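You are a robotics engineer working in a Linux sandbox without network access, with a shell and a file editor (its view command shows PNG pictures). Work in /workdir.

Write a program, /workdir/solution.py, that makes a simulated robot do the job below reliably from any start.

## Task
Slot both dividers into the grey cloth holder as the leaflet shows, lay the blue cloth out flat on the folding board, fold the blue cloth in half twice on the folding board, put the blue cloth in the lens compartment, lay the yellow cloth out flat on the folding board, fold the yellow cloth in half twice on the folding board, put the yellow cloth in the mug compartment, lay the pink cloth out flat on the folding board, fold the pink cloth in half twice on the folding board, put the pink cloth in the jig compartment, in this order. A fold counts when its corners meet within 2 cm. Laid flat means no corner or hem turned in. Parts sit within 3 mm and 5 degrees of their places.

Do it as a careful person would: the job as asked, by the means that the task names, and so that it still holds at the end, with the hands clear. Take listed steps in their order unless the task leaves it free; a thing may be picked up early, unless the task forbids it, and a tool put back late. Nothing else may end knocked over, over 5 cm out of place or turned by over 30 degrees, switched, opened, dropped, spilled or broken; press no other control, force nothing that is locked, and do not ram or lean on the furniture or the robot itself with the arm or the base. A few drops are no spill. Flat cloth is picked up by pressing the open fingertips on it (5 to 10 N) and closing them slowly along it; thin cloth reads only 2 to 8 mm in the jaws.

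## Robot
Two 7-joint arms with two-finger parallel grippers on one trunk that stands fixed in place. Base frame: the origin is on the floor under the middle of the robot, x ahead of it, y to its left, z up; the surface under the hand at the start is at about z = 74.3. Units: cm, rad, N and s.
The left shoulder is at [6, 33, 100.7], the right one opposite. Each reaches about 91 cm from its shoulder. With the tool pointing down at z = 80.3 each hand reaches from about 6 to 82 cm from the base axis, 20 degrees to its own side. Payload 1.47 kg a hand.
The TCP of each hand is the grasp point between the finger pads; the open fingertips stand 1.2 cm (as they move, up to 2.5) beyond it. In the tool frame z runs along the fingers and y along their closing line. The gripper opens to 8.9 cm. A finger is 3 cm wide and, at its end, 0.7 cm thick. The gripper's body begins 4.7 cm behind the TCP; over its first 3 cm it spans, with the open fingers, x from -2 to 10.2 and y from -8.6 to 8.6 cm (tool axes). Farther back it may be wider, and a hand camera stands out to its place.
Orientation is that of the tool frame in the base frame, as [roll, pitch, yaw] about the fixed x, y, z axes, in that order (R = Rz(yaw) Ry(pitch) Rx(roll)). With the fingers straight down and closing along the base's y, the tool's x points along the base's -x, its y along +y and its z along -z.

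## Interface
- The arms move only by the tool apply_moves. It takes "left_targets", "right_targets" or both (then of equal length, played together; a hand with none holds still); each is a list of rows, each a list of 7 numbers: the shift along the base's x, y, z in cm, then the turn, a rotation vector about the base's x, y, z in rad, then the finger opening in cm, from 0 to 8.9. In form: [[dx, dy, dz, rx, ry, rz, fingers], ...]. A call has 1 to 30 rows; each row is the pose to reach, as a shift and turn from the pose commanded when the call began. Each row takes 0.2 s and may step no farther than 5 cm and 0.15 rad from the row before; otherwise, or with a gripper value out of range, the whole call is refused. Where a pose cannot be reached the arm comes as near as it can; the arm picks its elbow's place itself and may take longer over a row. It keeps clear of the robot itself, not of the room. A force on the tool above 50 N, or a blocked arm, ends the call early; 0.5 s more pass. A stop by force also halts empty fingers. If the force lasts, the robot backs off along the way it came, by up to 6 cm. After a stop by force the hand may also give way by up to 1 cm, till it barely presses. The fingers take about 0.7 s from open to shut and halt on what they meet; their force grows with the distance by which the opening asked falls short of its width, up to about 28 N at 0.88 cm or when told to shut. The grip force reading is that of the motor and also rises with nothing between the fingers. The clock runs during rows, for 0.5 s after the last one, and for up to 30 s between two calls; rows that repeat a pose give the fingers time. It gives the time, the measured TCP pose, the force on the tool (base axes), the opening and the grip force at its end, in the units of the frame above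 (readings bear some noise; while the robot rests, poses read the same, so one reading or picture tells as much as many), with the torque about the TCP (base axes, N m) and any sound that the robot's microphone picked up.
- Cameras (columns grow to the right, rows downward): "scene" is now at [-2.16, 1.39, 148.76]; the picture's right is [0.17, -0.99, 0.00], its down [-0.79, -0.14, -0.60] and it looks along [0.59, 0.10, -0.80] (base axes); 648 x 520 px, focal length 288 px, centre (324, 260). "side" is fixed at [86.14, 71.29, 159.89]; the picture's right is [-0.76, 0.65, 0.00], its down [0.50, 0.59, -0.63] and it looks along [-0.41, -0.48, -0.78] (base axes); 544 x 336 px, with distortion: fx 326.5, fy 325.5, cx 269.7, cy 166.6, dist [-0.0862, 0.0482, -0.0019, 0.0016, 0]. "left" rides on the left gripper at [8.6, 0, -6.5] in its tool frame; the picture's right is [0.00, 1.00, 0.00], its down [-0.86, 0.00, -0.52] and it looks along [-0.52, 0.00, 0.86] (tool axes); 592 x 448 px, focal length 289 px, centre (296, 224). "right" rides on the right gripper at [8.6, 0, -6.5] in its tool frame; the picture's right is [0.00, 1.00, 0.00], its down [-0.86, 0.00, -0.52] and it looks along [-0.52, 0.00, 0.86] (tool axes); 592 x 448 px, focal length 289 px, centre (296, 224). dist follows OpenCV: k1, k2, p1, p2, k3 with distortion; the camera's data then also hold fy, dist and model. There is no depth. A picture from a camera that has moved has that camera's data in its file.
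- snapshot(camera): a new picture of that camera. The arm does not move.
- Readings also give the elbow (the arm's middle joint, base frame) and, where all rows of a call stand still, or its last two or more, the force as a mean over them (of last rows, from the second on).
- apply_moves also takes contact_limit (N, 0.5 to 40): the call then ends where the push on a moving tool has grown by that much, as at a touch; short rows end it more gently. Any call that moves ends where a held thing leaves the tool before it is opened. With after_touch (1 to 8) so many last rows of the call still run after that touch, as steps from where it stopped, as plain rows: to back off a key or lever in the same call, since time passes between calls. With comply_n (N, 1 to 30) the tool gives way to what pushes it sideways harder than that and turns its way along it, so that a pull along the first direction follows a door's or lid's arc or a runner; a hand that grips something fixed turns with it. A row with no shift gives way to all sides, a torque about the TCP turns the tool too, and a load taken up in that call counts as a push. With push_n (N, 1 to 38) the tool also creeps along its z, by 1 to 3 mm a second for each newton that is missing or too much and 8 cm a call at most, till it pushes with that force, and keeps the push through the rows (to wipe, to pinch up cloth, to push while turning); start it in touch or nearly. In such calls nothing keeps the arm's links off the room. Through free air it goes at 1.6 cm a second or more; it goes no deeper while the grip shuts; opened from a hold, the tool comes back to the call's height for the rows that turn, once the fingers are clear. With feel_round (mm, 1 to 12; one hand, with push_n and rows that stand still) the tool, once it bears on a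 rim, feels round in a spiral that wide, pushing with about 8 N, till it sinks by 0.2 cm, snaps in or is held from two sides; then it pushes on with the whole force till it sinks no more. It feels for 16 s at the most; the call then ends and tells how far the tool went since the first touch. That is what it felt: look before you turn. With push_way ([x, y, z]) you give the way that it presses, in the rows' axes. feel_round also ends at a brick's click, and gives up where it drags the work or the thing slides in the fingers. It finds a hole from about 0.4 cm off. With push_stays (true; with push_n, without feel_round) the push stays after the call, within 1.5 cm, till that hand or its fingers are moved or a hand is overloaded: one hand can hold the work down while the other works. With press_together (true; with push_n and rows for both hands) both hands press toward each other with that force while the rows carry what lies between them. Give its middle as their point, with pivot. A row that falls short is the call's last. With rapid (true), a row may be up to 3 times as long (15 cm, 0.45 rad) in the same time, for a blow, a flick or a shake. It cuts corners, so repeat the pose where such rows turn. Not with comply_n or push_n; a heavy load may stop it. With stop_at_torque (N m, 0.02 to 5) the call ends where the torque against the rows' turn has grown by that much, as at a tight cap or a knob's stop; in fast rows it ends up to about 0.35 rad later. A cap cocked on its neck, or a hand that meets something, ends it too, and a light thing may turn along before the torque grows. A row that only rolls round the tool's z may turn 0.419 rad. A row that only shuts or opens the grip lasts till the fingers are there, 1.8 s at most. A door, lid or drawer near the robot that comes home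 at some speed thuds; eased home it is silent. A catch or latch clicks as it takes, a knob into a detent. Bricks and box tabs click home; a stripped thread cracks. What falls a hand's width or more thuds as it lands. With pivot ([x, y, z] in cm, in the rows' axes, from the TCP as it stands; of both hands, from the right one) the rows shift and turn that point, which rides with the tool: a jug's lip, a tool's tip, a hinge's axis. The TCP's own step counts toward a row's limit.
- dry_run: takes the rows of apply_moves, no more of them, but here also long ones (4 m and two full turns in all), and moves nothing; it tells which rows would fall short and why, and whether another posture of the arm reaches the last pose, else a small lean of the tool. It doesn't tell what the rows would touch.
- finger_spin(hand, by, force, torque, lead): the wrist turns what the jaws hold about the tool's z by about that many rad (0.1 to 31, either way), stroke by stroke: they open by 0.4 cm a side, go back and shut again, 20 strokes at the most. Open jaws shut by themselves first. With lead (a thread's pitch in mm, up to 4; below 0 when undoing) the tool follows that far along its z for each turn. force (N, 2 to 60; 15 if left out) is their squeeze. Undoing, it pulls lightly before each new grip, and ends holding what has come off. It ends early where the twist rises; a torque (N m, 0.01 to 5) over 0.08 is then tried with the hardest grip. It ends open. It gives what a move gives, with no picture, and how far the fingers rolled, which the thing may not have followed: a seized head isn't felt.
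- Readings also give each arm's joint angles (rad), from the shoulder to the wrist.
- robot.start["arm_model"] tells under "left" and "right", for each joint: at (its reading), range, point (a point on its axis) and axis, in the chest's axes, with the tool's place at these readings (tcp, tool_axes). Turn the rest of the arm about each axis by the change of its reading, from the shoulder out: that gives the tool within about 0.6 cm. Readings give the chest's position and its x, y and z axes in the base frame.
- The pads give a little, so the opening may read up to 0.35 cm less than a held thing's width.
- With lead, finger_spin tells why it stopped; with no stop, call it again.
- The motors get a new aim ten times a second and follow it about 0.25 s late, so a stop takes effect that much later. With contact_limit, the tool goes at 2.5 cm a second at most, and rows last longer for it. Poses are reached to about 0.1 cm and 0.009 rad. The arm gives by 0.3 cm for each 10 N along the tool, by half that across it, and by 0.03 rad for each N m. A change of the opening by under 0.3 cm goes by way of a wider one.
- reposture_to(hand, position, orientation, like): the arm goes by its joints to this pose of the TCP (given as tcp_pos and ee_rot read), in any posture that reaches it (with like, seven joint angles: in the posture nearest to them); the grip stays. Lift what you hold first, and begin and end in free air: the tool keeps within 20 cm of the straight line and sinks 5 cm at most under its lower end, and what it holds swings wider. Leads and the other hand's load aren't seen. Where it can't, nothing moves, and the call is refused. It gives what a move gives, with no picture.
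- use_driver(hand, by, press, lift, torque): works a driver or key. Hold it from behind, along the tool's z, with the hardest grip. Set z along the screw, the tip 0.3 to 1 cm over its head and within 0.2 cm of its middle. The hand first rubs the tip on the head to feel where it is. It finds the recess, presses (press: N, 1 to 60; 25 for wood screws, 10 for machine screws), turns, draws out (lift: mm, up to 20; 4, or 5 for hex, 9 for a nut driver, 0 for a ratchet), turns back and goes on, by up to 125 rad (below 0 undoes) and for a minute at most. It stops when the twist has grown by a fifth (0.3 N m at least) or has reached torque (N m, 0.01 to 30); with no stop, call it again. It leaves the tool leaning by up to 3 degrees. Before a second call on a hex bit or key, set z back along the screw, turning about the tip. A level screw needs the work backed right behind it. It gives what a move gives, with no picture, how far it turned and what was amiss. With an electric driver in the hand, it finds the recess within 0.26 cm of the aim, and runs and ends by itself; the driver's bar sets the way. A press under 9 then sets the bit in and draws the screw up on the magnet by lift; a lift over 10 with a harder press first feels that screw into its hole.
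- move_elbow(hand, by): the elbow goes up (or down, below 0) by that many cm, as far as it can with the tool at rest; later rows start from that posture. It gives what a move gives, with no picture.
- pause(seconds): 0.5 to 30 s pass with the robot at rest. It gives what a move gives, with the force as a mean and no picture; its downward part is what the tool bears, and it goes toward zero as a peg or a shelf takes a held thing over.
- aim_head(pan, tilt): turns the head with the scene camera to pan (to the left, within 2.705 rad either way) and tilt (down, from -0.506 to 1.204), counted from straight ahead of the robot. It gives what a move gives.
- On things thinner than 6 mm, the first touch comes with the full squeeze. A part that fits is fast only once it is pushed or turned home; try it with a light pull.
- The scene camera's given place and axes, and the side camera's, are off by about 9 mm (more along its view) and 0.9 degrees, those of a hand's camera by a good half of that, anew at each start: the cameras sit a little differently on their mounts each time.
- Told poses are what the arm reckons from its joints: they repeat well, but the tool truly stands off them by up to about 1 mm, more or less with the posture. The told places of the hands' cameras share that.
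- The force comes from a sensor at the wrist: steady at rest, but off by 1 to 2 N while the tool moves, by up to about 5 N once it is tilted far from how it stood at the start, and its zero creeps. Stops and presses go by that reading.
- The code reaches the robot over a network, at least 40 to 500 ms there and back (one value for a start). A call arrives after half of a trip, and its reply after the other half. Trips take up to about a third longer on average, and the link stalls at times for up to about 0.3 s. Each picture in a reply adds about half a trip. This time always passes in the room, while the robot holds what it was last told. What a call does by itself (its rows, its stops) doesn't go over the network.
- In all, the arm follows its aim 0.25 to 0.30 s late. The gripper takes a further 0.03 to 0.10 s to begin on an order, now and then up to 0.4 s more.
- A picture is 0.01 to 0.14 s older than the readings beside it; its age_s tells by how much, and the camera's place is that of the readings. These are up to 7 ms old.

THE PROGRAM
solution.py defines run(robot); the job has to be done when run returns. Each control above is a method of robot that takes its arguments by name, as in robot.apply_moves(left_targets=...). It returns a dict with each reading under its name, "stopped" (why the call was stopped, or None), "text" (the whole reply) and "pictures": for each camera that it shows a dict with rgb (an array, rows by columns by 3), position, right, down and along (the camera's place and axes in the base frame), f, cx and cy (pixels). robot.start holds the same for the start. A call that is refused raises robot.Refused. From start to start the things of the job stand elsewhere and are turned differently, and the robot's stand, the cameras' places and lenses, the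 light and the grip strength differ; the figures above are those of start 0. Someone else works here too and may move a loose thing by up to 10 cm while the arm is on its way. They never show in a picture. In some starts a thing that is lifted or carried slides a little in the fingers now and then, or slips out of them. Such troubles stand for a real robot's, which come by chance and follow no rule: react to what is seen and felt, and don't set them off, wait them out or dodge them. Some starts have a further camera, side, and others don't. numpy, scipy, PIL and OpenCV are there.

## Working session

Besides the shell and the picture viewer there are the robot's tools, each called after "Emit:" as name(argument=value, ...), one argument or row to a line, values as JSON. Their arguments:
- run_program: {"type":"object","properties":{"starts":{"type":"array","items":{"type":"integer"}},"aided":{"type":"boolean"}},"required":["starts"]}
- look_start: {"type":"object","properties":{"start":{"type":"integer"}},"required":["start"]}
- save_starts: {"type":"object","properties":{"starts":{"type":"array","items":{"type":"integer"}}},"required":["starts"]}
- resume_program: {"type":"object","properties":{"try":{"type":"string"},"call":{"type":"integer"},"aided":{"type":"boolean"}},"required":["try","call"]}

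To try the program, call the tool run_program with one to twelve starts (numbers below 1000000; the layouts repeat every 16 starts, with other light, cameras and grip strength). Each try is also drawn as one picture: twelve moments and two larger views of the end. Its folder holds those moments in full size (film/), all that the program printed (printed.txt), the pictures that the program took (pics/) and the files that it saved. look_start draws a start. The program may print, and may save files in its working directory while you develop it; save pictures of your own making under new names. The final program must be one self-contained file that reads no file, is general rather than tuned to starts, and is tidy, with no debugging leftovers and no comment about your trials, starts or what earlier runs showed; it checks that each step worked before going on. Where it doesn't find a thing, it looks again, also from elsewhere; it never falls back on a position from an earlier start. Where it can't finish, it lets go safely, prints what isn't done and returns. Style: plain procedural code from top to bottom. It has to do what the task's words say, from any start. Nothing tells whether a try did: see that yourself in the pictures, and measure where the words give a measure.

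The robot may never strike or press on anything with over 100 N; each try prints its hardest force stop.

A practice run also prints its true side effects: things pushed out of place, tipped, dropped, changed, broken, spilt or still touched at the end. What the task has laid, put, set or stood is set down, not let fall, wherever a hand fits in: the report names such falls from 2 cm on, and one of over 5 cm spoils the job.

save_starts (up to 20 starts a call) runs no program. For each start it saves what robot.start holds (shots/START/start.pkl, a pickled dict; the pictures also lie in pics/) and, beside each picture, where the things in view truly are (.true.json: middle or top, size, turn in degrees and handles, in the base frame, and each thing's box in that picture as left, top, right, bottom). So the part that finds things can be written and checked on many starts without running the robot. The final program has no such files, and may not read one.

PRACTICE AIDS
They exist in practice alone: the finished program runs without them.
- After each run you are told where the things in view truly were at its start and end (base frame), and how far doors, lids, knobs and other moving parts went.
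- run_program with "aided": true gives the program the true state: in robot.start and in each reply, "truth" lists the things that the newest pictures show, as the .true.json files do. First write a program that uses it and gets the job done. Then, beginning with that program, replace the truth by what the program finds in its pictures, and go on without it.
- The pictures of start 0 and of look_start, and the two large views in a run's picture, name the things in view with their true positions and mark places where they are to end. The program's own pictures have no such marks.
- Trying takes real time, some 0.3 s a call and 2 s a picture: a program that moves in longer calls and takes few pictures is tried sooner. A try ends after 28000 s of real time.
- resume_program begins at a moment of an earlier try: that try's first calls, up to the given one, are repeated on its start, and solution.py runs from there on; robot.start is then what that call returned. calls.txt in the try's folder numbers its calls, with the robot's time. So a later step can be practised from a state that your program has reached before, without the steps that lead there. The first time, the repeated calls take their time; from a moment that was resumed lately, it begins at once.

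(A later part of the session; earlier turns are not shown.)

```bash
cd /workdir && cat src/50_cloth.py
```

```text
# ---------------------------------------------------------------- finding and gripping cloth

V = {}  #D


def on_board(job, xy):
    """Board coordinates of a point or of points."""
    return (np.asarray(xy)[..., :2] - job["board"][:2]) @ np.column_stack(
        [heading(job["board"][3]), heading(job["board"][3] + np.pi / 2)])


def board_point(job, x, y):
    return from_frame(job["board"], [x, y, 0])[:2]


def holder_gap(job, xy):
    """How far a point lies outside the holder."""
    return np.abs(into_frame(job["holder"], [*xy[:2], 0])[:2]).max() - HOLDER / 2


def ground(job, xy):
    """The height of the board or the table at a point."""
    return job["board"][2] if np.abs(on_board(job, xy)).max() < BOARD / 2 + 1 else job["table"]


def nearer_hand(job, xy):
    """The hand on whose side of the board a point lies; on the board, the one that reaches it better."""
    aside = on_board(job, xy)[1]
    if abs(aside) > BOARD / 2:
        return "left" if aside > 0 else "right"
    return min(HANDS, key=lambda h: abs(np.linalg.norm(xy[:2] - job["shoulder"][h][:2]) - 47))


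def seen_whole(view, outline, z):
    """True if neither the picture's border nor the open fingers cut the outline."""
    pixels = project(view, np.column_stack([outline, np.full(len(outline), z)]))
    aside, low = ((pixels - [view["cx"], view["cy"]]) / view["f"]).T
    return in_picture(view, pixels, 4).all() and not np.any((low > 0.13) & (np.abs(aside) > 0.3))


def find_cloth(job, colour, place=None, height=46.0, above=0.2):
    """The cloth's outline, from a close look at where it should be, or else wherever it is."""
    z = job["board"][2] + above

    def finder(view):
        return cloth_outline(view, colour, z)

    for _ in range(5):
        if place is None:
            park(job)
            outline = head_search(job, finder)
            if outline is None:
                outline = hand_search(job, finder, from_frame(job["board"], SEARCH_PLACES))
            if outline is None:
                break
        else:
            hand = nearer_hand(job, place)
            park(job, [OTHER[hand]])
            view = look_at(job, hand, [*place, z], height)
            outline = finder(view)
            if outline is not None and seen_whole(view, outline, z):
                others = (cloth_outline(view, other, z) for other in LABELS if other != colour)
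                job["others"] = [other for other in others if other is not None]
                return outline
            height = min(height + 6, 58)
        place = None if outline is None else (outline.min(axis=0) + outline.max(axis=0)) / 2
    raise Unfinished("it is not to be seen")


def still_there(job, hand, colour, outline):
    """True if the cloth round the waiting hand lies as the outline says."""
    view = look(job, hand)
    q = job["pose"][hand]
    middle = q[:2] + heading(q[3])
    points = level_grid(middle - 6, middle + 6, job["board"][2] + 0.4, 1)
    share, seen = resample(view, cloth_share(view, colour), points)
    seen &= project(view, points)[..., 1] < view["cy"] + 0.1 * view["f"]
    depths = np.array([depth_in(outline, point) for point in points[seen]])
    return np.sum(((share[seen] > 0.5) != (depths > 0)) & (np.abs(depths) > 1.0)) < 5


def leaning_along(job, hand, q):
    """The pose, leaning as far as the arm needs, but so that both fingertips stay at one height."""
    way = heading(q[3]) * np.sign(np.cos(q[3] - azimuth(job, hand, q)))
    leant = [changed(q, lean=q[4:6] + lean * way) for lean in np.arange(0, 0.3, 0.03)]
    return next((p for p in leant if stretch(job, hand, p) < ARM_LENGTH - 1.2), None)


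def reaching(job, hand, q):
    leant = leaning_along(job, hand, q)
    return within_reach(job, hand, q) if leant is None else leant


def work_fingers(job, hand, openings, drift, force):
    """Go through these openings while pressing down; the hand shifts by the drift for each cm that they grow."""
    rows = [[*(w - job["opening"][hand]) * np.append(drift, 0), 0, 0, 0, w] for w in openings]
    send(job, {hand: rows}, push_n=force, push_way=DOWN)


def holds_cloth(job, hands):
    return all(0.02 < job["reply"][h + "_opening"] < 2.2 for h in hands)


def hover(job, grips):
    """Bring the open hands over their grips. Two hands swerve apart on the way."""
    ways = {h: [reaching(job, h, changed(q, by=(0, 0, 10)))] for h, q in grips.items()}
    if len(ways) == 2:
        for hand, way in ways.items():
            way.insert(0, changed((job["pose"][hand] + way[0]) / 2, by=4 * outer_side(hand, job["board"][3])))
    return move(job, ways, hold=1)


def pinch(job, hand, grip, drift):
    """Press the open fingers on the cloth and shut them. True if they then hold some."""
    above = 4.5 if holder_gap(job, grip) > 2 else 8
    if not move(job, {hand: changed(reaching(job, hand, grip), by=(0, 0, above))}):
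        return False
    touch_down(job, hand, grip[2] - 1.0, step=0.4)
    work_fingers(job, hand, np.clip(np.arange(grip[6] + 1, -2, -0.5), 0, grip[6]), drift, 5.5)
    return holds_cloth(job, [hand])


def holding_pose(job, hand, xy, z, yaw, lean):
    """The shut pose whose lowest point is at this height."""
    q = reaching(job, hand, pose(xy, z, yaw, lean))
    return changed(q, by=(0, 0, np.abs(tool_axes(q)[2, :2]) @ (FINGER / 2, 0.7)))


def let_cloth_go(job, hands, opening=4.5):
    """Open the fingers just clear of what is under them and take the hands up."""
    rise(job, hands, job["board"][2] + 0.8)
    move(job, {h: changed(commanded(job, h), opening=max(opening, job["opening"][h])) for h in hands}, hold=3)
    clear_cloth(job, hands)


def clear_cloth(job, hands):
    rise(job, hands, job["board"][2] + 5, step=1.5)
    rise(job, hands, job["board"][2] + 11)


def set_down(job, poses, force):
    """Bring the fingertips down on the cloth at these poses. True if the hands got there."""
    if not (hover(job, poses) and move(job, {h: changed(q, by=(0, 0, 2.5)) for h, q in poses.items()})):
        return False
    for hand, q in poses.items():
        touch_down(job, hand, q[2] - 1.8, force, step=0.4)
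    return True


def pin_down(job, hand):
    set_fingers(job, [hand], job["opening"][hand], 3, push_n=9, push_way=DOWN, push_stays=True)


def slide(job, ways):
    """Press the fingertips on the cloth at their first poses and slide it along through the others."""
    ways = {h: [reaching(job, h, q) for q in way] for h, way in ways.items()}
    park(job, [h for h in HANDS if h not in ways])
    if set_down(job, {h: way[0] for h, way in ways.items()}, 4):
        ways = {h: [changed(q, z=job["pose"][h][2]) for q in way[:1] * 3 + way] for h, way in ways.items()}
        move(job, ways, step=1.0, turn=0.1, hold=1, push_n=6, push_way=DOWN)
    clear_cloth(job, ways)


def shove(job, point, along, goal, turn):
    """Slide and turn the cloth under one hand, with both open fingertips on the board, in line along a direction."""
    hand, limit = nearer_hand(job, goal), BOARD / 2 - 1 - 4.75 * np.abs(heading(along - job["board"][3]))
    yaw = wrapped(along + np.pi / 2, azimuth(job, hand, goal) - turn / 2, np.pi)
    first = pose(board_point(job, *np.clip(on_board(job, point), -limit, limit)), job["board"][2], yaw, opening=8.5)
    slide(job, {hand: [first, changed(swung(first, np.append(point, 0), turn * UP), by=goal - point)]})


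def stroke(job, hand, pin, start, end):
    """Pin the cloth under the other hand and wipe over it lightly, easing off at the end so that it doesn't snap back."""
    yaw = wrapped(bearing(end - start) - SIDE[hand] * np.pi / 2, job["board"][3])
    if set_down(job, {h: reaching(job, h, pose(xy, ground(job, xy), yaw)) for h, xy in ((OTHER[hand], pin), (hand, start))}, 2):
        pin_down(job, OTHER[hand])
        way = [changed(job["pose"][hand], xy=xy) for xy in (start, end, end - 0.3 * unit(end - start))]
        move(job, {hand: way}, step=max(np.linalg.norm(end - start) / 24, 0.3), push_n=2.5, push_way=DOWN)
        mark(job, DBG["colour"], "stroked")  #D
    clear_cloth(job, HANDS)


def room_on(job, outline, direction):
    """How far one can go from the middle of the cloth while staying well on it and on the board."""
    middle = middle_of(outline)
    return next(r for r in np.arange(0, BOARD, 0.5) if depth_in(outline, middle + r * direction) < 2.5
                or np.abs(on_board(job, middle + r * direction)).max() > BOARD / 2 - 1.5)


def swivel(job, outline, turn):
    """Turn the cloth and bring it to the middle of the board, under both hands if there is room for them."""
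    farthest = ((outline - middle_of(outline)) @ heading(job["board"][3] - turn)).max()
    centre, parts = board_point(job, min(CLOTH / 2 - farthest, 0), 0), int(abs(turn) / 1.9) + 1
    turn /= parts
    for _ in range(parts):
        middle = middle_of(outline)
        yaws = job["board"][3] - turn / 2 + (0.95 - abs(turn) / 2) * np.linspace(-1, 1, 7)
        yaw = max(yaws, key=lambda a: sum(room_on(job, outline, outer_side(h, a)) for h in HANDS))
        room = {h: min(room_on(job, outline, outer_side(h, yaw)), 12) for h in HANDS}
        if sum(room.values()) < HANDS_APART + 2:
            shove(job, middle, yaw + np.pi / 2, centre, turn)
        else:
            slide(job, {h: [pose(middle + t * (centre - middle) + room[h] * outer_side(h, yaw + t * turn),
                                 job["board"][2], yaw + t * turn) for t in np.linspace(0, 1, 13)] for h in HANDS})
        outline = centre + (outline - middle) @ np.array([heading(turn), heading(turn + np.pi / 2)])


# ---------------------------------------------------------------- laying a cloth out

def grab(job, hand, outline, point):
    """Pinch a crumpled cloth just inside a corner of its outline. True if it is held."""
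    around = outline[np.linalg.norm(outline - point, axis=1) < 7].mean(axis=0)
    inward = bearing(0.8 * around + 0.2 * middle_of(outline) - point)
    xy = point + 3.6 * heading(inward)
    grip = pose(xy, ground(job, xy), wrapped(inward + np.pi / 2, azimuth(job, hand, xy), np.pi), opening=4.0)
    park(job, [OTHER[hand]])
    if hover(job, {hand: grip}) and pinch(job, hand, grip, (0, 0)):
        mark(job, DBG["colour"], "pinched")  #D
        return True
    let_cloth_go(job, [hand])
    return False


def tow(job, hand, way, turn=0.0):
    """Take the hand with the cloth along points (x, y, height) of the board, turning it. True if it got to the end."""
    yaws = job["pose"][hand][3] + turn * np.minimum(np.linspace(0, 1.5, len(way)), 1)
    poses = [reaching(job, hand, pose(p, p[2], yaw)) for p, yaw in zip(from_frame(job["board"], way), yaws)]
    return move(job, {hand: poses}, step=2.2)


def drag(job, hand, way, turn=0.0):
    """Tow the held cloth, then set the pinch down and smooth it out."""
    if tow(job, hand, way, turn):
        closing, (before, last) = outer_side(hand, job["pose"][hand][3]), from_frame(job["board"], way[-2:])[:, :2]
        touch_down(job, hand, job["table"] - 0.3)
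        work_fingers(job, hand, [0.7] * 3 + list(np.arange(0.7, 5, 0.35)) + [4.5],
                     closing * np.sign(closing @ (last - before)) / 2, 5)
    let_cloth_go(job, [hand])


def landing(way):
    """The points that lift a cloth clear by one hand and lay it down on the board, moving this way."""
    return [(*x * way, z) for x, z in ((-12, HANG + 3), (-12, 19), (-3, 12), (5, 5), (10, 1.5))]


def apart_from_others(job, point):
    """How far a point is from the other cloths, including what may be hidden of them."""
    return min((-depth_in(cv2.convexHull(o.astype(np.float32)), point) for o in job["others"]), default=99.0)


def leading_point(job, outline, towards, attempt):
    """A point of the outline by which to pull the cloth that way: a corner if there is one, away from other cloths."""
    middle = middle_of(outline)
    choice = [(c["place"], c["flaw"]) for c in corners_of(outline)] + [(point, 1.7) for point in outline[::25]]
    costs = [flaw - 2.5 * unit(point - middle) @ unit(towards) + max(9 - apart_from_others(job, point), 0) / 2
             for point, flaw in choice]
    return choice[np.argsort(costs)[attempt // 2 % 3]][0]


def fetch_cloth(job, outline, attempt):
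    """Drag a cloth from the table on to the board, which also pulls it open."""
    middle = middle_of(outline)
    hand = nearer_hand(job, middle)
    side = SIDE[hand]
    point = leading_point(job, outline, heading(job["board"][3] - side * 2.0), attempt)
    if grab(job, hand, outline, point):
        x, y = on_board(job, job["pose"][hand])
        way = [(x, y - side, 1.2), (min(x, 6), min(y * side - 3, 18) * side, 1.2), (7, 10 * side, 1.2),
               (7, 4 * side, 1.2), (-1, -4 * side, 1.2), (-7.5, -10.5 * side, 1.1)]
        drag(job, hand, way, wrapped(job["board"][3] - side * 2.36 - bearing(point - middle)))


def pull_open(job, outline, attempt):
    """Draw a corner of a bunched cloth out as far as the board allows, having made room for that."""
    middle = middle_of(outline)
    point = leading_point(job, outline, heading(2.4 * attempt), 0)
    way = on_board(job, point) - on_board(job, middle)
    end = 12 * way / np.abs(way).max()
    shift = board_point(job, *-0.45 * end) - middle
    shove(job, middle, bearing(point - middle), middle + shift, 0)
    hand = nearer_hand(job, job["board"])
    if grab(job, hand, outline + shift, point + shift):
        start = on_board(job, job["pose"][hand])
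        drag(job, hand, [(*start, 2), (*(start + end) / 2, 3), (*end, 1.2)])


def wall_gap(job, xy):
    """How far a point is from the holder's walls and from the dividers that are in it."""
    local = np.abs(into_frame(job["holder"], [*xy[:2], 0])[:2])
    return max(holder_gap(job, xy), min(*local[:job["slotted"]], *HOLDER / 2 - local))


def free_spot(job, outline):
    """Where a cloth that lies in or on the holder can be pinched clear of the walls, and the hand's yaw for it."""
    middle = middle_of(outline)
    choice = [middle + share * (point - middle) for share in (0, 0.3, 0.6) for point in outline[::40]]
    xy = max(choice, key=lambda p: min(wall_gap(job, p), 6) + min(depth_in(outline, p), 2.5))
    return xy, max(job["holder"][3] + np.array([0, np.pi / 2]),
                   key=lambda a: min(wall_gap(job, xy + 3 * outer_side(h, a)) for h in HANDS))


def lift_out(job, xy, leading):
    """Pinch a cloth in the holder and lay it on the board without turning it, moving in the leading direction."""
    hand = nearer_hand(job, xy)
    grip = pose(xy, ground(job, xy), wrapped(leading, azimuth(job, hand, xy), np.pi), opening=4.5)
    park(job, [OTHER[hand]])
    if hover(job, {hand: grip}) and pinch(job, hand, grip, (0, 0)):
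        mark(job, DBG["colour"], "pinched")  #D
        start, way = on_board(job, xy), heading(leading - job["board"][3])
        drag(job, hand, [(*start - 4 * way, z) for z in (9, HANG + 3)] + landing(way))
    else:
        let_cloth_go(job, [hand])


def hook(job, hand, point, inward, rolls, thickest):
    """Pin the cloth with one finger and sweep the other in over its edge, lower with each roll of the hand.

    True once it catches something that is no thicker than this."""
    xy = point + 1.4 * heading(inward)
    grip = pose(xy, ground(job, xy), wrapped(inward + np.pi / 2, azimuth(job, hand, xy), np.pi), opening=5.6)
    park(job, [OTHER[hand]])
    hover(job, {hand: grip})
    for roll in rolls:
        if pinch(job, hand, changed(grip, lean=-roll * heading(inward)), -heading(inward) / 2):
            V["roll"] = roll; mark(job, DBG["colour"], "hooked")  #D
            if job["reply"][hand + "_opening"] < thickest:
                return True
            work_fingers(job, hand, np.arange(1, 5.7, 0.4), -heading(inward) / 2, 4)
            break
        rise(job, [hand], grip[2] + 3)
    clear_cloth(job, [hand])
    return False


def covers(job, hand, colour, point):
    """True if the hand's camera sees the cloth at this point of the board."""
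    view = look(job, hand)
    return resample(view, cloth_share(view, colour), level_grid(point - 1, point + 1, job["board"][2], 2))[0].mean() > 0.5


def point_on_side(outline, side, share):
    a, b = edge_towards(quadrangle(outline), side)[:2]
    return outline[np.linalg.norm(outline - (a + share * (b - a)), axis=1).argmin()]


def peel(job, colour, side, layers=1, share=0.5):
    """Open a fold: make room, hook the upper layers at a share of one side and turn them back across the cloth.

    If the lowest layer comes up, the cloth is lifted on till it falls open."""
    outline = find_cloth(job, colour, job["board"][:2])
    mark(job, colour, "peel")  #D
    middle, way = middle_of(outline), heading(side - job["board"][3])
    end = -12.5 * way
    shift = (board_point(job, *-end) - point_on_side(outline, side, share)) @ heading(side)
    shove(job, middle, side + np.pi / 2, board_point(job, *(on_board(job, middle) @ way + shift) * way), 0)
    hand = nearer_hand(job, job["board"])
    for aside, first, thickest in ((0, 2 * layers - 1, 0.3), (0.17, 0, 0.3), (-0.17, 0, 0.36)):
        point = point_on_side(find_cloth(job, colour, job["board"][:2]), side, share + aside)
        if hook(job, hand, point, side + np.pi, HOOK_ROLLS[first:], thickest * layers):
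            start = on_board(job, job["pose"][hand])
            height = np.linalg.norm(end - start) / 3
            arc = [(*start + t * (end - start), z) for t, z in ((0.02, 2), (0.3, height), (0.6, height), (1, 1.3))]
            tow(job, hand, arc[:2])
            mark(job, colour, "stays" if covers(job, hand, colour, point - 2.5 * heading(side)) else "came")  #D
            drag(job, hand, arc[2:] if covers(job, hand, colour, point - 2.5 * heading(side)) else landing(way))
            return


def hem_grips(job, ends):
    """Both hands' grips at the ends of a hem, and how far apart they are once shut.

    The fingers close along the hem, or aslant as far as it takes to keep the hands apart."""
    span, inward = np.linalg.norm(ends[1] - ends[0]), bearing(ends[1] - ends[0]) + np.pi / 2
    along = np.clip((span - HANDS_APART) / 2, INSET, BITE)
    across = np.sqrt(BITE ** 2 + INSET ** 2 - along ** 2)
    slant = np.pi / 2 * (BITE - along) / (BITE - INSET)
    grips = {}
    for hand, corner in zip(("right", "left"), ends):
        yaw = wrapped(inward + np.pi, job["board"][3]) + SIDE[hand] * slant
        xy = corner + across * heading(inward) + along * heading(inward + SIDE[hand] * np.pi / 2)
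        grips[hand] = pose(xy + 2 * outer_side(hand, yaw), ground(job, xy), yaw, opening=4.0)
    return grips, span - 2 * along


def outer_side(hand, yaw):
    """The direction from the inner finger to the outer one, of a hand that holds a hem."""
    return heading(yaw + SIDE[hand] * np.pi / 2)


def take_hem(job, colour, outline, grips):
    """Pinch the cloth with each hand, the inner finger staying put, and raise it a little. Unless both hold it, it is let go."""
    if not (hover(job, grips) and all(still_there(job, h, colour, outline) for h in HANDS)):
        return False
    for hand, grip in grips.items():
        for _ in range(2):
            if pinch(job, hand, grip, outer_side(hand, grip[3]) / 2):
                break
            rise(job, [hand], grip[2] + 5.5)
    if holds_cloth(job, HANDS):
        mark(job, colour, "pinched")  #D
        back = -heading(np.mean([job["pose"][h][3] for h in HANDS]))
        move(job, {h: changed(job["pose"][h], by=(*2 * back, 4)) for h in HANDS}, step=1.5)
        if holds_cloth(job, HANDS):
            return True
        move(job, {h: changed(job["pose"][h], by=-2 * back, z=grips[h][2] + 1) for h in HANDS}, step=1.5)
    let_cloth_go(job, HANDS)
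    return False


def draw_out(job, apart, course, lean=0.0):
    """Lift the hem that the hands hold, set it square across the board and take it along a course of (x, height)."""
    outward = np.mean([job["pose"][h][3] for h in HANDS])
    rising = min(job["pose"][h][2] for h in HANDS) < job["board"][2] + 10
    ways = {}
    for hand in HANDS:
        q = job["pose"][hand]
        points = from_frame(job["board"], [(x, SIDE[hand] * apart / 2, z) for x, z in course])
        way = [changed(q, by=-4 * heading(outward), z=job["board"][2] + 12)] if rising else []
        way += [pose(p, p[2], q[3] + job["board"][3] - outward, lean * heading(job["board"][3])) for p in points]
        ways[hand] = [reaching(job, hand, p) for p in way]
    if not move(job, ways, step=2.2):
        move(job, {h: ways[h][-1:] for h in HANDS}, step=2.2)


def shake(job):
    """Swing the cloth that hangs from both hands to and fro, so that its creases fall open."""
    rows = [[*x * heading(job["board"][3]), 0, 0, 0, 0, 0] for x in (3, 6, 0, -6, 0, 6, 0, -6, 0, 4, 0, -2, 0, 0, 0, 0)]
    mark(job, DBG["colour"], "hang")  #D
    send(job, {h: rows for h in HANDS}, rapid=True)
    mark(job, DBG["colour"], "shaken")  #D


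def pull_pleat(job, hand, first):
    """Open the fingers on the cloth, the inner one staying put, and ease off so that it doesn't snap back."""
    openings = [first] * 3 + list(np.arange(first, 4.65, 0.35)) + [4.6, 4.2]
    work_fingers(job, hand, openings, outer_side(hand, job["pose"][hand][3]) / 2, 3)


def steer_hem(job, middle, yaw, apart, course):
    """Take the held hem near its place, by stages of (slack, distance before the place, height, step)."""
    for slack, back, height, step in course:
        places = {h: middle + (apart - slack) / 2 * outer_side(h, yaw) - back * heading(yaw) for h in HANDS}
        yaws = {h: job["pose"][h][3] + yaw - np.mean([job["pose"][g][3] for g in HANDS]) for h in HANDS}
        move(job, {h: holding_pose(job, h, places[h], job["board"][2] + height, yaws[h], -0.03 * outer_side(h, yaws[h]))
                   for h in HANDS}, step=step)
        mark(job, DBG["colour"], "steer %.1f %.1f" % (slack, back))  #D


def lay_hem(job, middle, yaw, apart, height, pulls):
    """Set the pinches down with their flaps trailing outward. In turn one hand pins the cloth, the other flattens it."""
    steer_hem(job, middle, yaw, apart, [(0, 0.3, height + 1.4, 0.9), (1.6, 0, height + 0.5, 0.4), (0, 0, height + 0.35, 0.4)])
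    mark(job, DBG["colour"], "held")  #D
    for hand in HANDS:
        touch_down(job, hand, job["table"] - 0.3)
    for first, hand in zip((0.7, 0.7, 2.4, 2.4), pulls):
        pin_down(job, OTHER[hand])
        if job["opening"][hand] > first:
            lifted = changed(job["pose"][hand], by=(0, 0, 1.6))
            closer = changed(lifted, by=(first - lifted[6]) / 2 * outer_side(hand, lifted[3]), opening=first)
            move(job, {hand: [lifted, lifted, closer, closer, changed(closer, by=(0, 0, -1.3))]}, step=0.8)
            touch_down(job, hand, job["table"] - 0.3, force=2)
        pull_pleat(job, hand, first)
        mark(job, DBG["colour"], "pull %s %d" % (hand, first))  #D
    mark(job, DBG["colour"], "open")  #D
    clear_cloth(job, HANDS)


def tauten(job, apart, spare):
    """Hold the cloth up and draw the hands apart by the spare length, or till its hem is taut. How far apart they are then."""
    pulls = []
    for width in np.linspace(apart, apart + spare, round(spare / 0.7) + 1):
        draw_out(job, width, [(-8, HANG + 5)])
        pulls.append(sum(-outer_side(h, job["board"][3]) @ job["reply"][h + "_wrist_force"][:2] for h in HANDS))
        if pulls[-1] > min(pulls) + 3:
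            draw_out(job, apart, [(-8, HANG + 5)])
            break
        apart = width
    V["pulls"] = rnd(pulls); V["spare"] = rnd(spare); mark(job, DBG["colour"], "taut")  #D
    return apart


def spread(job, apart, spare):
    """Shake the held cloth out, wipe its lower end up over the table's edge and draw it out flat over the board."""
    front, end = job["front"], CLOTH / 2 - 3
    room = min(np.linalg.norm(board_point(job, front, 0) - job["shoulder"][h][:2]) - 12.5 for h in HANDS)
    behind, apart = front - np.clip(room, 0, 5), tauten(job, apart, spare)
    shake(job)
    draw_out(job, apart, [(behind, HANG + 4), (behind, HANG), (behind + 2, HANG - 8)], -0.2)
    draw_out(job, apart, [(front + 7, HANG - 8), (front + 13, HANG - 6), (end - 5, 6), (end - 1.5, 2.5)])
    lay_hem(job, board_point(job, end, 0), job["board"][3], apart, 0, HANDS * 2)


def turn_to_far_side(job, edge):
    """The turn of the cloth that would make this edge its far one."""
    return wrapped(job["board"][3] + np.pi / 2 - bearing(edge["ends"][1] - edge["ends"][0]))


def in_both_hands_reach(job, edge):
    corners = on_board(job, edge["ends"])
    return (abs(turn_to_far_side(job, edge)) < 0.75 and np.abs(corners[:, 0]).max() < BOARD / 2 + 1
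            and min(apart_from_others(job, corner) for corner in edge["ends"]) > 2
            and min(holder_gap(job, corner) for corner in edge["ends"]) > 3)


def best_edge(job, outline, favour, whim):
    """The edge by which to spread the cloth, or None. One within reach has a favour; so has one that runs along the whim."""
    return min(edges_of(outline), default=None,
               key=lambda edge: edge["flaw"] + 0.05 * abs(turn_to_far_side(job, edge))
               - favour * in_both_hands_reach(job, edge) - whim @ unit(edge["ends"][1] - edge["ends"][0]))


def lay_out(job, colour, folded):
    """Work on the cloth, which may have been folded before, till it lies flat and square on the board. Its outline then."""
    spreads = turns = near_misses = stalls = widest = 0
    for attempt in itertools.takewhile(lambda _: job["reply"]["time"] < PATIENCE, itertools.count()):
        outline = find_cloth(job, colour, job["board"][:2] if folded or attempt else None)
        middle, area = middle_of(outline), area_of(outline) / CLOTH ** 2
        flat = lies_flat(outline, np.clip(near_misses / 6 - 0.3, 0, 1))
        near_misses += lies_flat(outline, 1)
        if abs(area - widest) > (0.04 if area > widest else 0.2):
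            widest, stalls = area, 0
        favour = 3 if flat or turns else 0.2 if not spreads else -1 if area > 0.85 else -3
        edge = best_edge(job, outline, favour, 0.3 * np.clip(stalls - (area > 0.8), 0, 4) * heading(2.4 * attempt))
        if holder_gap(job, middle) <= 2:
            mark(job, colour, "unfold")  #D
            lift_out(job, *free_spot(job, outline))
        elif np.abs(on_board(job, middle)).max() > BOARD / 2:
            mark(job, colour, "fetch")  #D
            fetch_cloth(job, outline, attempt)
        elif area < 0.55 and (stalls % 7 == 6 or folded and not stalls and fills(outline, (CLOTH, CLOTH / 2 - 0.5), 2.6)):
            peel(job, colour, job["board"][3] + stalls // 7 * np.pi / 2)
            spreads, stalls, turns = 0, stalls + 1, 0
        elif edge is None or turns > 2 or area < 0.8 and stalls % 7 in (3, 6):
            mark(job, colour, "pull")  #D
            pull_open(job, outline, attempt)
            spreads, stalls, turns = 0, stalls + 1, 0
        elif not in_both_hands_reach(job, edge) or flat and np.abs(on_board(job, outline)).max() > BOARD / 2:
            mark(job, colour, "turn%.1f" % turn_to_far_side(job, edge))  #D
            swivel(job, outline, turn_to_far_side(job, edge))
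            spreads, turns = 0, turns + 1
        elif flat:
            mark(job, colour, "end")  #D
            return outline
        else:
            mark(job, colour, "spread")  #D
            grips, apart = hem_grips(job, edge["ends"])
            if take_hem(job, colour, outline, grips):
                spread(job, apart - 0.4, max(CLOTH - edge["span"], 0))
            spreads, stalls, turns = spreads + 1, stalls + 1, 0
    raise Unfinished("it would not lie flat in good time")
```

```bash
cd /workdir && cat src/60_fold.py
```

```text
# ---------------------------------------------------------------- folding and stowing

def corner_in_view(job, hand, colour, guess, outward):
    """The tip of the corner that points that way near a place, or else the middle of the board."""
    view = look(job, hand)
    points = level_grid(guess - 7, guess + 7, job["board"][2] + 0.4, 10)
    covered = cv2.medianBlur(resample(view, cloth_share(view, colour), points)[0], 3) > 0.5
    found = points[covered, :2]
    return found[(found @ heading(outward)).argmax()] if len(found) else job["board"][:2]


def lower_hem(job, colour, leeway):
    """The middle and yaw of the hem ahead of the hands, and the hand at its flatter end. None if it is curled or askew."""
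    forward = job["board"][3]
    ends = {h: corner_in_view(job, h, colour, board_point(job, 7, SIDE[h] * CLOTH / 2), forward + SIDE[h] * np.pi / 4)
            for h in HANDS}
    V.update(seen_left=rnd(ends["left"] - job["board"][:2]), seen_right=rnd(ends["right"] - job["board"][:2])); mark(job, colour, "servo" if job["pose"]["left"][2] > 79 else "servo2")  #D
    hem = ends["left"] - ends["right"]
    slack, askew = max(CLOTH - 0.5 - np.linalg.norm(hem), 0), wrapped(bearing(hem) - np.pi / 2 - forward)
    if slack > 1.4 + leeway or abs(askew) > 0.11 + 0.03 * leeway:
        return None
    neat = "left" if askew < 0 else "right"
    middle = (ends["left"] + ends["right"]) / 2 - min(slack / 2, 13 * abs(askew)) * outer_side(neat, forward)
    return middle, forward + 1.35 * askew + 0.01 - 0.015 * SIDE[neat], neat


def corners_at(job, colour, outline, direction):
    """The layers' corners, from a close look at the folded cloth's corner that points this way."""
    corner = max(quadrangle(outline), key=lambda point: point @ heading(direction))
    place = np.append(corner, job["board"][2] + 0.7)
    tag, DBG["tag"] = DBG["tag"], "c %s %s %.3f %.3f %.3f" % (DBG["stage"], colour, *corner, direction)  #D
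    found = layer_corners(look_at(job, nearer_hand(job, middle_of(outline)), place, 19), colour, place, direction)
    DBG["tag"] = tag; V["gap"] = rnd(gap_between(found)); V["tips"] = rnd([p - job["board"][:2] for p in found]); mark(job, colour, "gap")  #D
    return found


def allowed_gap(attempt):
    """How far apart the corners of a fold may be seen to lie. The first attempts are held to more than is asked."""
    return min(1.65 + 0.05 * attempt, 2)


def match_corners(job, colour, middle, yaw, neat):
    """Stroke the strip's top corners out to where they belong on the lower ones. True if they then meet."""
    outward = {h: outer_side(h, yaw) for h in HANDS}
    for strokes_left in (2, 1, 0):
        stacks = {h: layer_corners(look(job, h), colour, np.append(middle + (CLOTH / 2 - 1) * outward[h], job["board"][2] + 0.4),
                                   yaw + SIDE[h] * np.pi / 4) for h in HANDS}
        V["stacks"] = [rnd([p - job["board"][:2] for p in stacks[h]]) for h in HANDS]; V["neat"] = neat; mark(job, colour, "match")  #D
        if not all(stacks.values()):
            return False
        short = {h: max((stacks[h] - stacks[h][0]) @ outward[h]) - CREEP * (h == neat) for h in HANDS}
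        hand = max(HANDS, key=short.get)
        if short[hand] < 0.55 or not strokes_left:
            break
        start = stacks[hand][0] - 0.9 * outward[hand] - INSET * heading(yaw)
        stroke(job, hand, start - 19 * outward[hand], start, start + (short[hand] + 0.3) * outward[hand])
    return all(gap_between(found) < 1.9 and np.ptp(np.dot(found, heading(yaw))) < 1.4 for found in stacks.values())


def fold_once(job, colour, outline, attempt):
    """Lift the flat cloth by its far corners, lay its lower half down and bring those corners back on to its end.

    Gives the side of the strip's neater end, 1 for left and -1 for right, or None if the fold did not come out well."""
    forward = job["board"][3]
    grips, apart = hem_grips(job, edge_towards(quadrangle(outline), forward)[:2])
    apart += 0.3 * (CLOTH - 2 * BITE - apart)
    if not take_hem(job, colour, outline, grips):
        return None
    draw_out(job, apart, [(4, HANG + 4), (15, HANG + 4), (15, HANG - 1), (7, HANG - 5.5), (-8, 7), (-5, 10.5), (-2, 10), (1, 6)])
    hem = lower_hem(job, colour, min(attempt / 2, 1))
    if hem is None or not holds_cloth(job, HANDS):
        spread(job, apart, 0)
        swivel(job, find_cloth(job, colour, job["board"][:2]), np.pi / (1 + attempt % 2))      # curling corners are better held
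        return None
    steer_hem(job, *hem[:2], apart, [(0, INSET + 1.5, 2.8, 1.5), (0, INSET + 0.3, 1.7, 0.7)])
    middle, yaw, neat = lower_hem(job, colour, 1) or hem
    lay_hem(job, middle - (INSET - 0.4) * heading(yaw) - 0.1 * outer_side(neat, yaw), yaw, apart, 0.35, [OTHER[neat], neat])
    met = match_corners(job, colour, middle, yaw, neat)
    mark(job, colour, "end")  #D
    if met:
        return SIDE[neat]
    stage("U", colour)  #D
    peel(job, colour, forward)
    return None


def unfold(job, colour, hems, side):
    """Open a cloth on the board that was folded twice, from this side, and has its four hems in a direction."""
    stage("U", colour)  #D
    forward, outline = job["board"][3], find_cloth(job, colour, job["board"][:2])
    if np.abs(on_board(job, middle_of(outline))).max() < BOARD / 2:
        a, b = edge_towards(quadrangle(outline), hems)[:2]
        shove(job, middle_of(outline), bearing(b - a), job["board"][:2], wrapped(forward + np.pi / 2 - bearing(b - a)))
        if area_of(outline) < 0.36 * CLOTH ** 2:
            peel(job, colour, forward - side * np.pi / 2, 2, 0.5 + 0.15 * side)
        peel(job, colour, forward)


def rolled(hold, xy, z, roll, opening=0.0):
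    """The pose with the lower fingertip at a place and the fingers pointing forward by the roll.

    A hold tells which way is forward, to which side the camera stands out and how far the wrist leans to the left."""
    forward, side, pitch = hold
    turn = Rotation.from_euler("xyz", [-pitch, -roll, forward]).as_matrix()
    middle = np.append(xy, z) + turn @ [np.sign(roll) * opening / 2, 0, -drawn_back(opening)]
    return pose_of(middle, turn @ tool_axes(pose(xy, z, side * np.pi / 2)), forward + side * np.pi / 2, opening)


def scoop(job, hand, point, hold, depth, thickness):
    """Grip the cloth flat where it hangs over the table's edge: one finger lifts it from below, the other shuts on it.

    True if what the fingers then hold is within a range of thickness."""
    corner = FINGER / 2 * np.sin(hold[2])
    under = min(job["front"] - on_board(job, point)[0] - 0.3 - corner * np.sin(SCOOP_ROLL), 0.75 * depth)
    room, tight = np.clip(point[0] - PLATFORM - 3, 0, 1), max(PLATFORM + 2.9 - point[0], 0)
    way_in = [(7, 6), (tight - 0.4, 3), (tight - 0.9, 1.2)]
    way_under = [(tight - 0.45, -0.3), (tight + 0.55 - room, -2.1 - 0.7 * room), (under - 0.05, -2.2 - 1.2 * room)]
    way_up = [(under, 0.6), (depth - 0.4, 0.9)]

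    def take(course, opening=7.9 + 0.9 * room, **options):
        way = [rolled(hold, point + x * heading(hold[0]), job["table"] + corner + z,
                      SCOOP_ROLL - 0.11 * (1 - room) * (z < 0), opening) for x, z in course]
        return move(job, {hand: way}, **options)

    park(job, [OTHER[hand]])
    if take(way_in[:2]):
        under_cloth = take(way_in[2:] + way_under, step=0.5, contact_limit=8) or job["pose"][hand][2] < job["table"] + 1
        for _ in range(3 * (under_cloth and take(way_up, step=0.5, contact_limit=8))):
            take([(depth, 1.0)], 0, step=0.4, hold=3)
            mark(job, DBG["colour"], "pinched")  #D
            if job["reply"][hand + "_opening"] < thickness[0]:
                break
            if job["reply"][hand + "_opening"] < thickness[1]:
                return True
            take([(depth - 0.2, 1.4)], 2.4, step=0.3, hold=2)       # a hem that stands on edge props the fingers apart
        take(way_up[1:] * int(under_cloth) + way_in[:0:-1], step=0.5)
    take(way_in[:1])
    return False


def grip_at_edge(job, hand, colour, outline, side, aside, share, hold, layers):
    """Turn one side of the cloth to the robot, slide it out over the table's edge and grip it at a share of its length.

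    Gives the cloth's corners, with the two that droop reckoned from the far ones, and the depth of the grip, or None."""
    order = [0, 1, 2, 3] if side < 0 else [1, 0, 3, 2]
    a, b, c, d = edge_towards(quadrangle(outline), job["board"][3] + side * np.pi / 2)[order]
    lengths = np.linalg.norm([a - d, b - c], axis=1)
    lengthwise, misses = layers == 2, 0
    inside = 12.0 if lengthwise else 7.2
    for _ in range(10):
        depth = SCOOP_DEPTH + 0.1 * layers * (misses > 0)
        thickness = (0.1125 - 0.008 * misses) * layers - 0.075, 0.31 + 0.06 * layers + 0.15 * misses
        overhang = min(2.35 + 0.2 * (misses > 0), board_point(job, job["front"], aside)[0] - PLATFORM - 2.9)
        goal = board_point(job, job["front"] - overhang + inside, aside)
        outward = bearing(a + b - c - d) if lengthwise else bearing(b - a) + side * np.pi / 2
        turn = wrapped(job["board"][3] + np.pi - outward)
        point = (a + b) / 2 + ((b - a) @ heading(outward) / 2 - inside) * heading(outward)
        log("@edge", rnd(turn), rnd(goal - point), rnd(on_board(job, [a, b, c, d]), 1))  #D
        if abs(turn) > 0.04 + 0.01 * layers or np.any(np.abs(on_board(job, goal) - on_board(job, point)) > (0.27, 1.8)):
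            shove(job, point, outward + (not lengthwise) * np.pi / 2, goal, turn)
        elif V.update(fig=rnd(on_board(job, [a, b, c, d])), misses=misses) or mark(job, colour, "ready"): pass  #D
        elif scoop(job, hand, a + share * (b - a), hold, depth, thickness):
            return a, b, c, d, depth
        else:
            misses += 1
        outline = find_cloth(job, colour, goal + (lengths[0] / 2 - inside) * heading(job["board"][3]), 42, 0.2 * layers)
        mark(job, colour, "shoved")  #D
        a, b, c, d = edge_towards(quadrangle(outline), job["board"][3] + np.pi)[order]
        seen = np.linalg.norm([a - d, b - c], axis=1)
        if np.abs(seen - lengths).max() > 3.5:
            break
        whole = lengths if lengthwise else np.minimum(lengths, seen + 0.5)
        a, b = d + whole[0] * unit(a - d), c + whole[1] * unit(b - c)
    return None


def carry(job, hand, way, step, hold=0):
    """Move the hand with the cloth in it. If that is lost on the way, the hand opens and goes up."""
    move(job, {hand: way}, step=step, hold=hold)
    if holds_cloth(job, [hand]):
        return True
    let_cloth_go(job, [hand])
    return False


def slip_out(job, hand, goal, hold, z, roll, travel):
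    """Raise the upper finger and draw the lower one out from under the edge."""
    back = -np.sign(roll) * heading(hold[0])
    mark(job, DBG["colour"], "held")  #D
    move(job, {hand: rolled(hold, goal, z, roll, 2.4)}, step=0.3, hold=2)
    move(job, {hand: [rolled(hold, goal + travel * back, z + 0.3, roll * 0.7, 2.4),
                      rolled(hold, goal + (travel + 0.4) * back, z + 5, roll * 0.5, 2.4)]}, step=0.8)
    mark(job, DBG["colour"], "out")  #D


def pin_and_open(job, hand, goal, hold, floor):
    """Hold the cloth down with the upper finger and take the lower one away, so that it drags no layer along."""
    move(job, {hand: rolled(hold, goal, floor + 0.9, 0.26)}, step=0.5)
    touch_down(job, hand, floor - 0.3)
    mark(job, DBG["colour"], "held")  #D
    z, ahead = job["pose"][hand][2], heading(hold[0])
    way = [rolled(hold, goal + (0.2 - w) * ahead, z - 0.3 * w / (w + 0.7), 0.3 / (w + 0.7), w) for w in (0.5, 0.5, 0.5, 1.2, 1.9, 2.6)]
    move(job, {hand: way}, step=0.2, hold=2)
    mark(job, DBG["colour"], "pinned")  #D
    move(job, {hand: [changed(way[-1], by=(0, 0, 1)), changed(way[-1], by=(*-0.8 * ahead, 5))]}, step=0.8)
    mark(job, DBG["colour"], "out")  #D


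def pat(job, hand, point, outward):
    """Press the edge of a cloth down with the shut fingers, coming from inside so that it can't turn in."""
    yaw = job["pose"][hand][3]
    course = [(4.5, 7), (4.5, 3.4), (2.2, 2.4), (1.5, 1.5)]
    move(job, {hand: [holding_pose(job, hand, point - x * heading(outward), job["board"][2] + z, yaw, (0, 0))
                      for x, z in course]}, step=1.5)
    touch_down(job, hand, job["board"][2], step=0.4)
    mark(job, DBG["colour"], "pat")  #D
    clear_cloth(job, [hand])


def midline(job):
    """Where the robot's middle lies across the board."""
    return on_board(job, np.mean(list(job["shoulder"].values()), axis=0))[1]


def fold_again(job, colour, side, attempt):
    """Take the strip's end of this side at the table's edge and lay it on the other end. The outline then, or None."""
    forward = job["board"][3]
    ahead, across = heading(forward), heading(forward + side * np.pi / 2)
    outline = find_cloth(job, colour, job["board"][:2], 38, 0.4)
    aside = np.clip(midline(job) + 8, -8, 8)
    hold = forward, -1, np.clip((midline(job) - aside - 2) / 60, 0, 0.6)
    share, low, roll = 0.55, 1.8 + FINGER / 2 * np.sin(hold[2]), -0.4
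    grip = fills(outline, (CLOTH, CLOTH / 2), 3.6) and grip_at_edge(job, "left", colour, outline, side, aside, share, hold, 2)
    if not grip:
        return None
    a, b, c, d, depth = grip
    point = a + share * (b - a)
    start, spare = point + depth * ahead, np.linalg.norm(c - b) - CLOTH
    goal = c + (point - b) - (depth + 0.15 + spare / 2 + 1.8 * (point - b) @ ahead) * ahead
    goal += (0.1 - 0.4 * np.clip((c - b) @ across, -1, 1)) * across
    arc = [rolled(hold, start + (goal - start) * (t / 2 + (1 - np.cos(np.pi * t)) / 4),
                  job["board"][2] + low - 0.9 * (1 - t) + 8.3 * np.sin(np.pi * t), SCOOP_ROLL + t * (roll - SCOOP_ROLL))
           for t in np.linspace(0, 1, 13)[1:]]
    if not carry(job, "left", arc[:6], 1.6):
        return None
    stack = forward + side * np.pi / 4
    lowest = corner_in_view(job, "left", colour, c, stack)
    V["lowest"] = rnd(lowest - job["board"][:2]); mark(job, colour, "apex")  #D
    slid = np.clip((lowest - c) @ ahead, -1.2, 0.5) * ahead + 0.6 * np.clip((lowest - c) @ across, -0.7, 0.7) * across
    if not carry(job, "left", [changed(q, by=slid) for q in arc[6:]], 1.6):
        return None
    slip_out(job, "left", goal + slid, hold, job["board"][2] + low, roll, depth + 0.5)
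    pat(job, "left", c + slid + 1.7 * unit(d - c), forward)
    outline = find_cloth(job, colour, (c + d) / 2 - CLOTH / 4 * ahead, 30, 0.8)
    V["fig"] = rnd(on_board(job, quadrangle(outline))); mark(job, colour, "end")  #D
    if fills(outline, (CLOTH / 2 + 0.5, CLOTH / 2 + 0.5), 2.8):
        found = corners_at(job, colour, outline, stack)
        V["gap"] = rnd(gap_between(found + [c + slid])); mark(job, colour, "gap")  #D
        if found and gap_between(found + [c + slid]) < allowed_gap(attempt):
            return outline
    unfold(job, colour, forward + side * np.pi / 2, side)
    return None


def stow(job, colour, outline, side, attempt):
    """Take the folded cloth by its hems, tip it up, and tip it down again in its compartment. True if it lies there."""
    forward, centre = job["board"][3], from_frame(job["holder"], LABELS[colour])[:2]
    floor = job["board"][2] + HOLDER_FLOOR
    aside = min(max(midline(job) - 3, -8), midline(job) + 8) if midline(job) < 12 else midline(job) - 7
    hold, share, low, roll = (forward, 1, 0), 0.78, 1.25, 0.42
    grip = grip_at_edge(job, "right", colour, outline, side, aside, share, hold, 4)
    if grip is None:
        unfold(job, colour, forward + np.pi, side)
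        return False
    a, b, _, _, depth = grip
    point, hang, angles = a + share * (b - a), CLOTH / 2 - 0.3 - depth, np.linspace(0, np.pi / 2, 6)
    up = [rolled(hold, point + (depth + 0.9 * hang * (1 - np.cos(t))) * heading(forward),
                 floor + 1 + hang * np.sin(t), SCOOP_ROLL - 0.15 * t) for t in angles[1:]]
    cramped = np.linalg.norm(centre - job["shoulder"]["right"][:2]) < 50 or centre[0] < PLATFORM + 30
    hold = wrapped(job["holder"][3], forward, np.pi / 2) - cramped * np.pi / 2, 1, 0
    ahead, spine = heading(hold[0]), heading(hold[0] - side * np.pi / 2)
    goal = centre + (depth - 5.3) * ahead - 3.4 * spine
    down = [rolled(hold, goal + 0.9 * hang * (1 - np.cos(t)) * ahead, floor + low + (hang + 1 - low) * np.sin(t),
                   roll - 0.15 * t) for t in angles[::-1]]
    down = [within_reach(job, "right", q) for q in [changed(down[0], by=(*-3 * ahead, z)) for z in (9, 2.5)] + down]
    if not (carry(job, "right", up + [changed(up[-1], by=(0, 0, 9))], 1.6) and carry(job, "right", down[:1], 2.5, 2)
            and not mark(job, colour, "up")  #D
            and carry(job, "right", down[1:], 1.2)):
        return False
    pin_and_open(job, "right", goal, hold, floor)
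    pat(job, "right", centre - 6.2 * ahead - 5.0 * spine, hold[0] + np.pi)
    outline = find_cloth(job, colour, centre, 30, 0.8)
    V["fig"] = rnd(on_board(job, quadrangle(outline))); mark(job, colour, "end")  #D
    if np.linalg.norm(middle_of(outline) - centre) < 2.5 and 0.2 < area_of(outline) / CLOTH ** 2 < 0.33:
        gap = gap_between(corners_at(job, colour, outline, bearing(-ahead - spine)))
        if gap < allowed_gap(attempt) and (gap > 0.25 or attempt > 3):       # a lone corner may hide any others
            return True
    stage("U", colour); mark(job, colour, "unfold")  #D
    lift_out(job, point_on_side(outline, bearing(-spine), 0.5) + 2.8 * spine, bearing(-spine))
    unfold(job, colour, bearing(-ahead), side)
    return False
```

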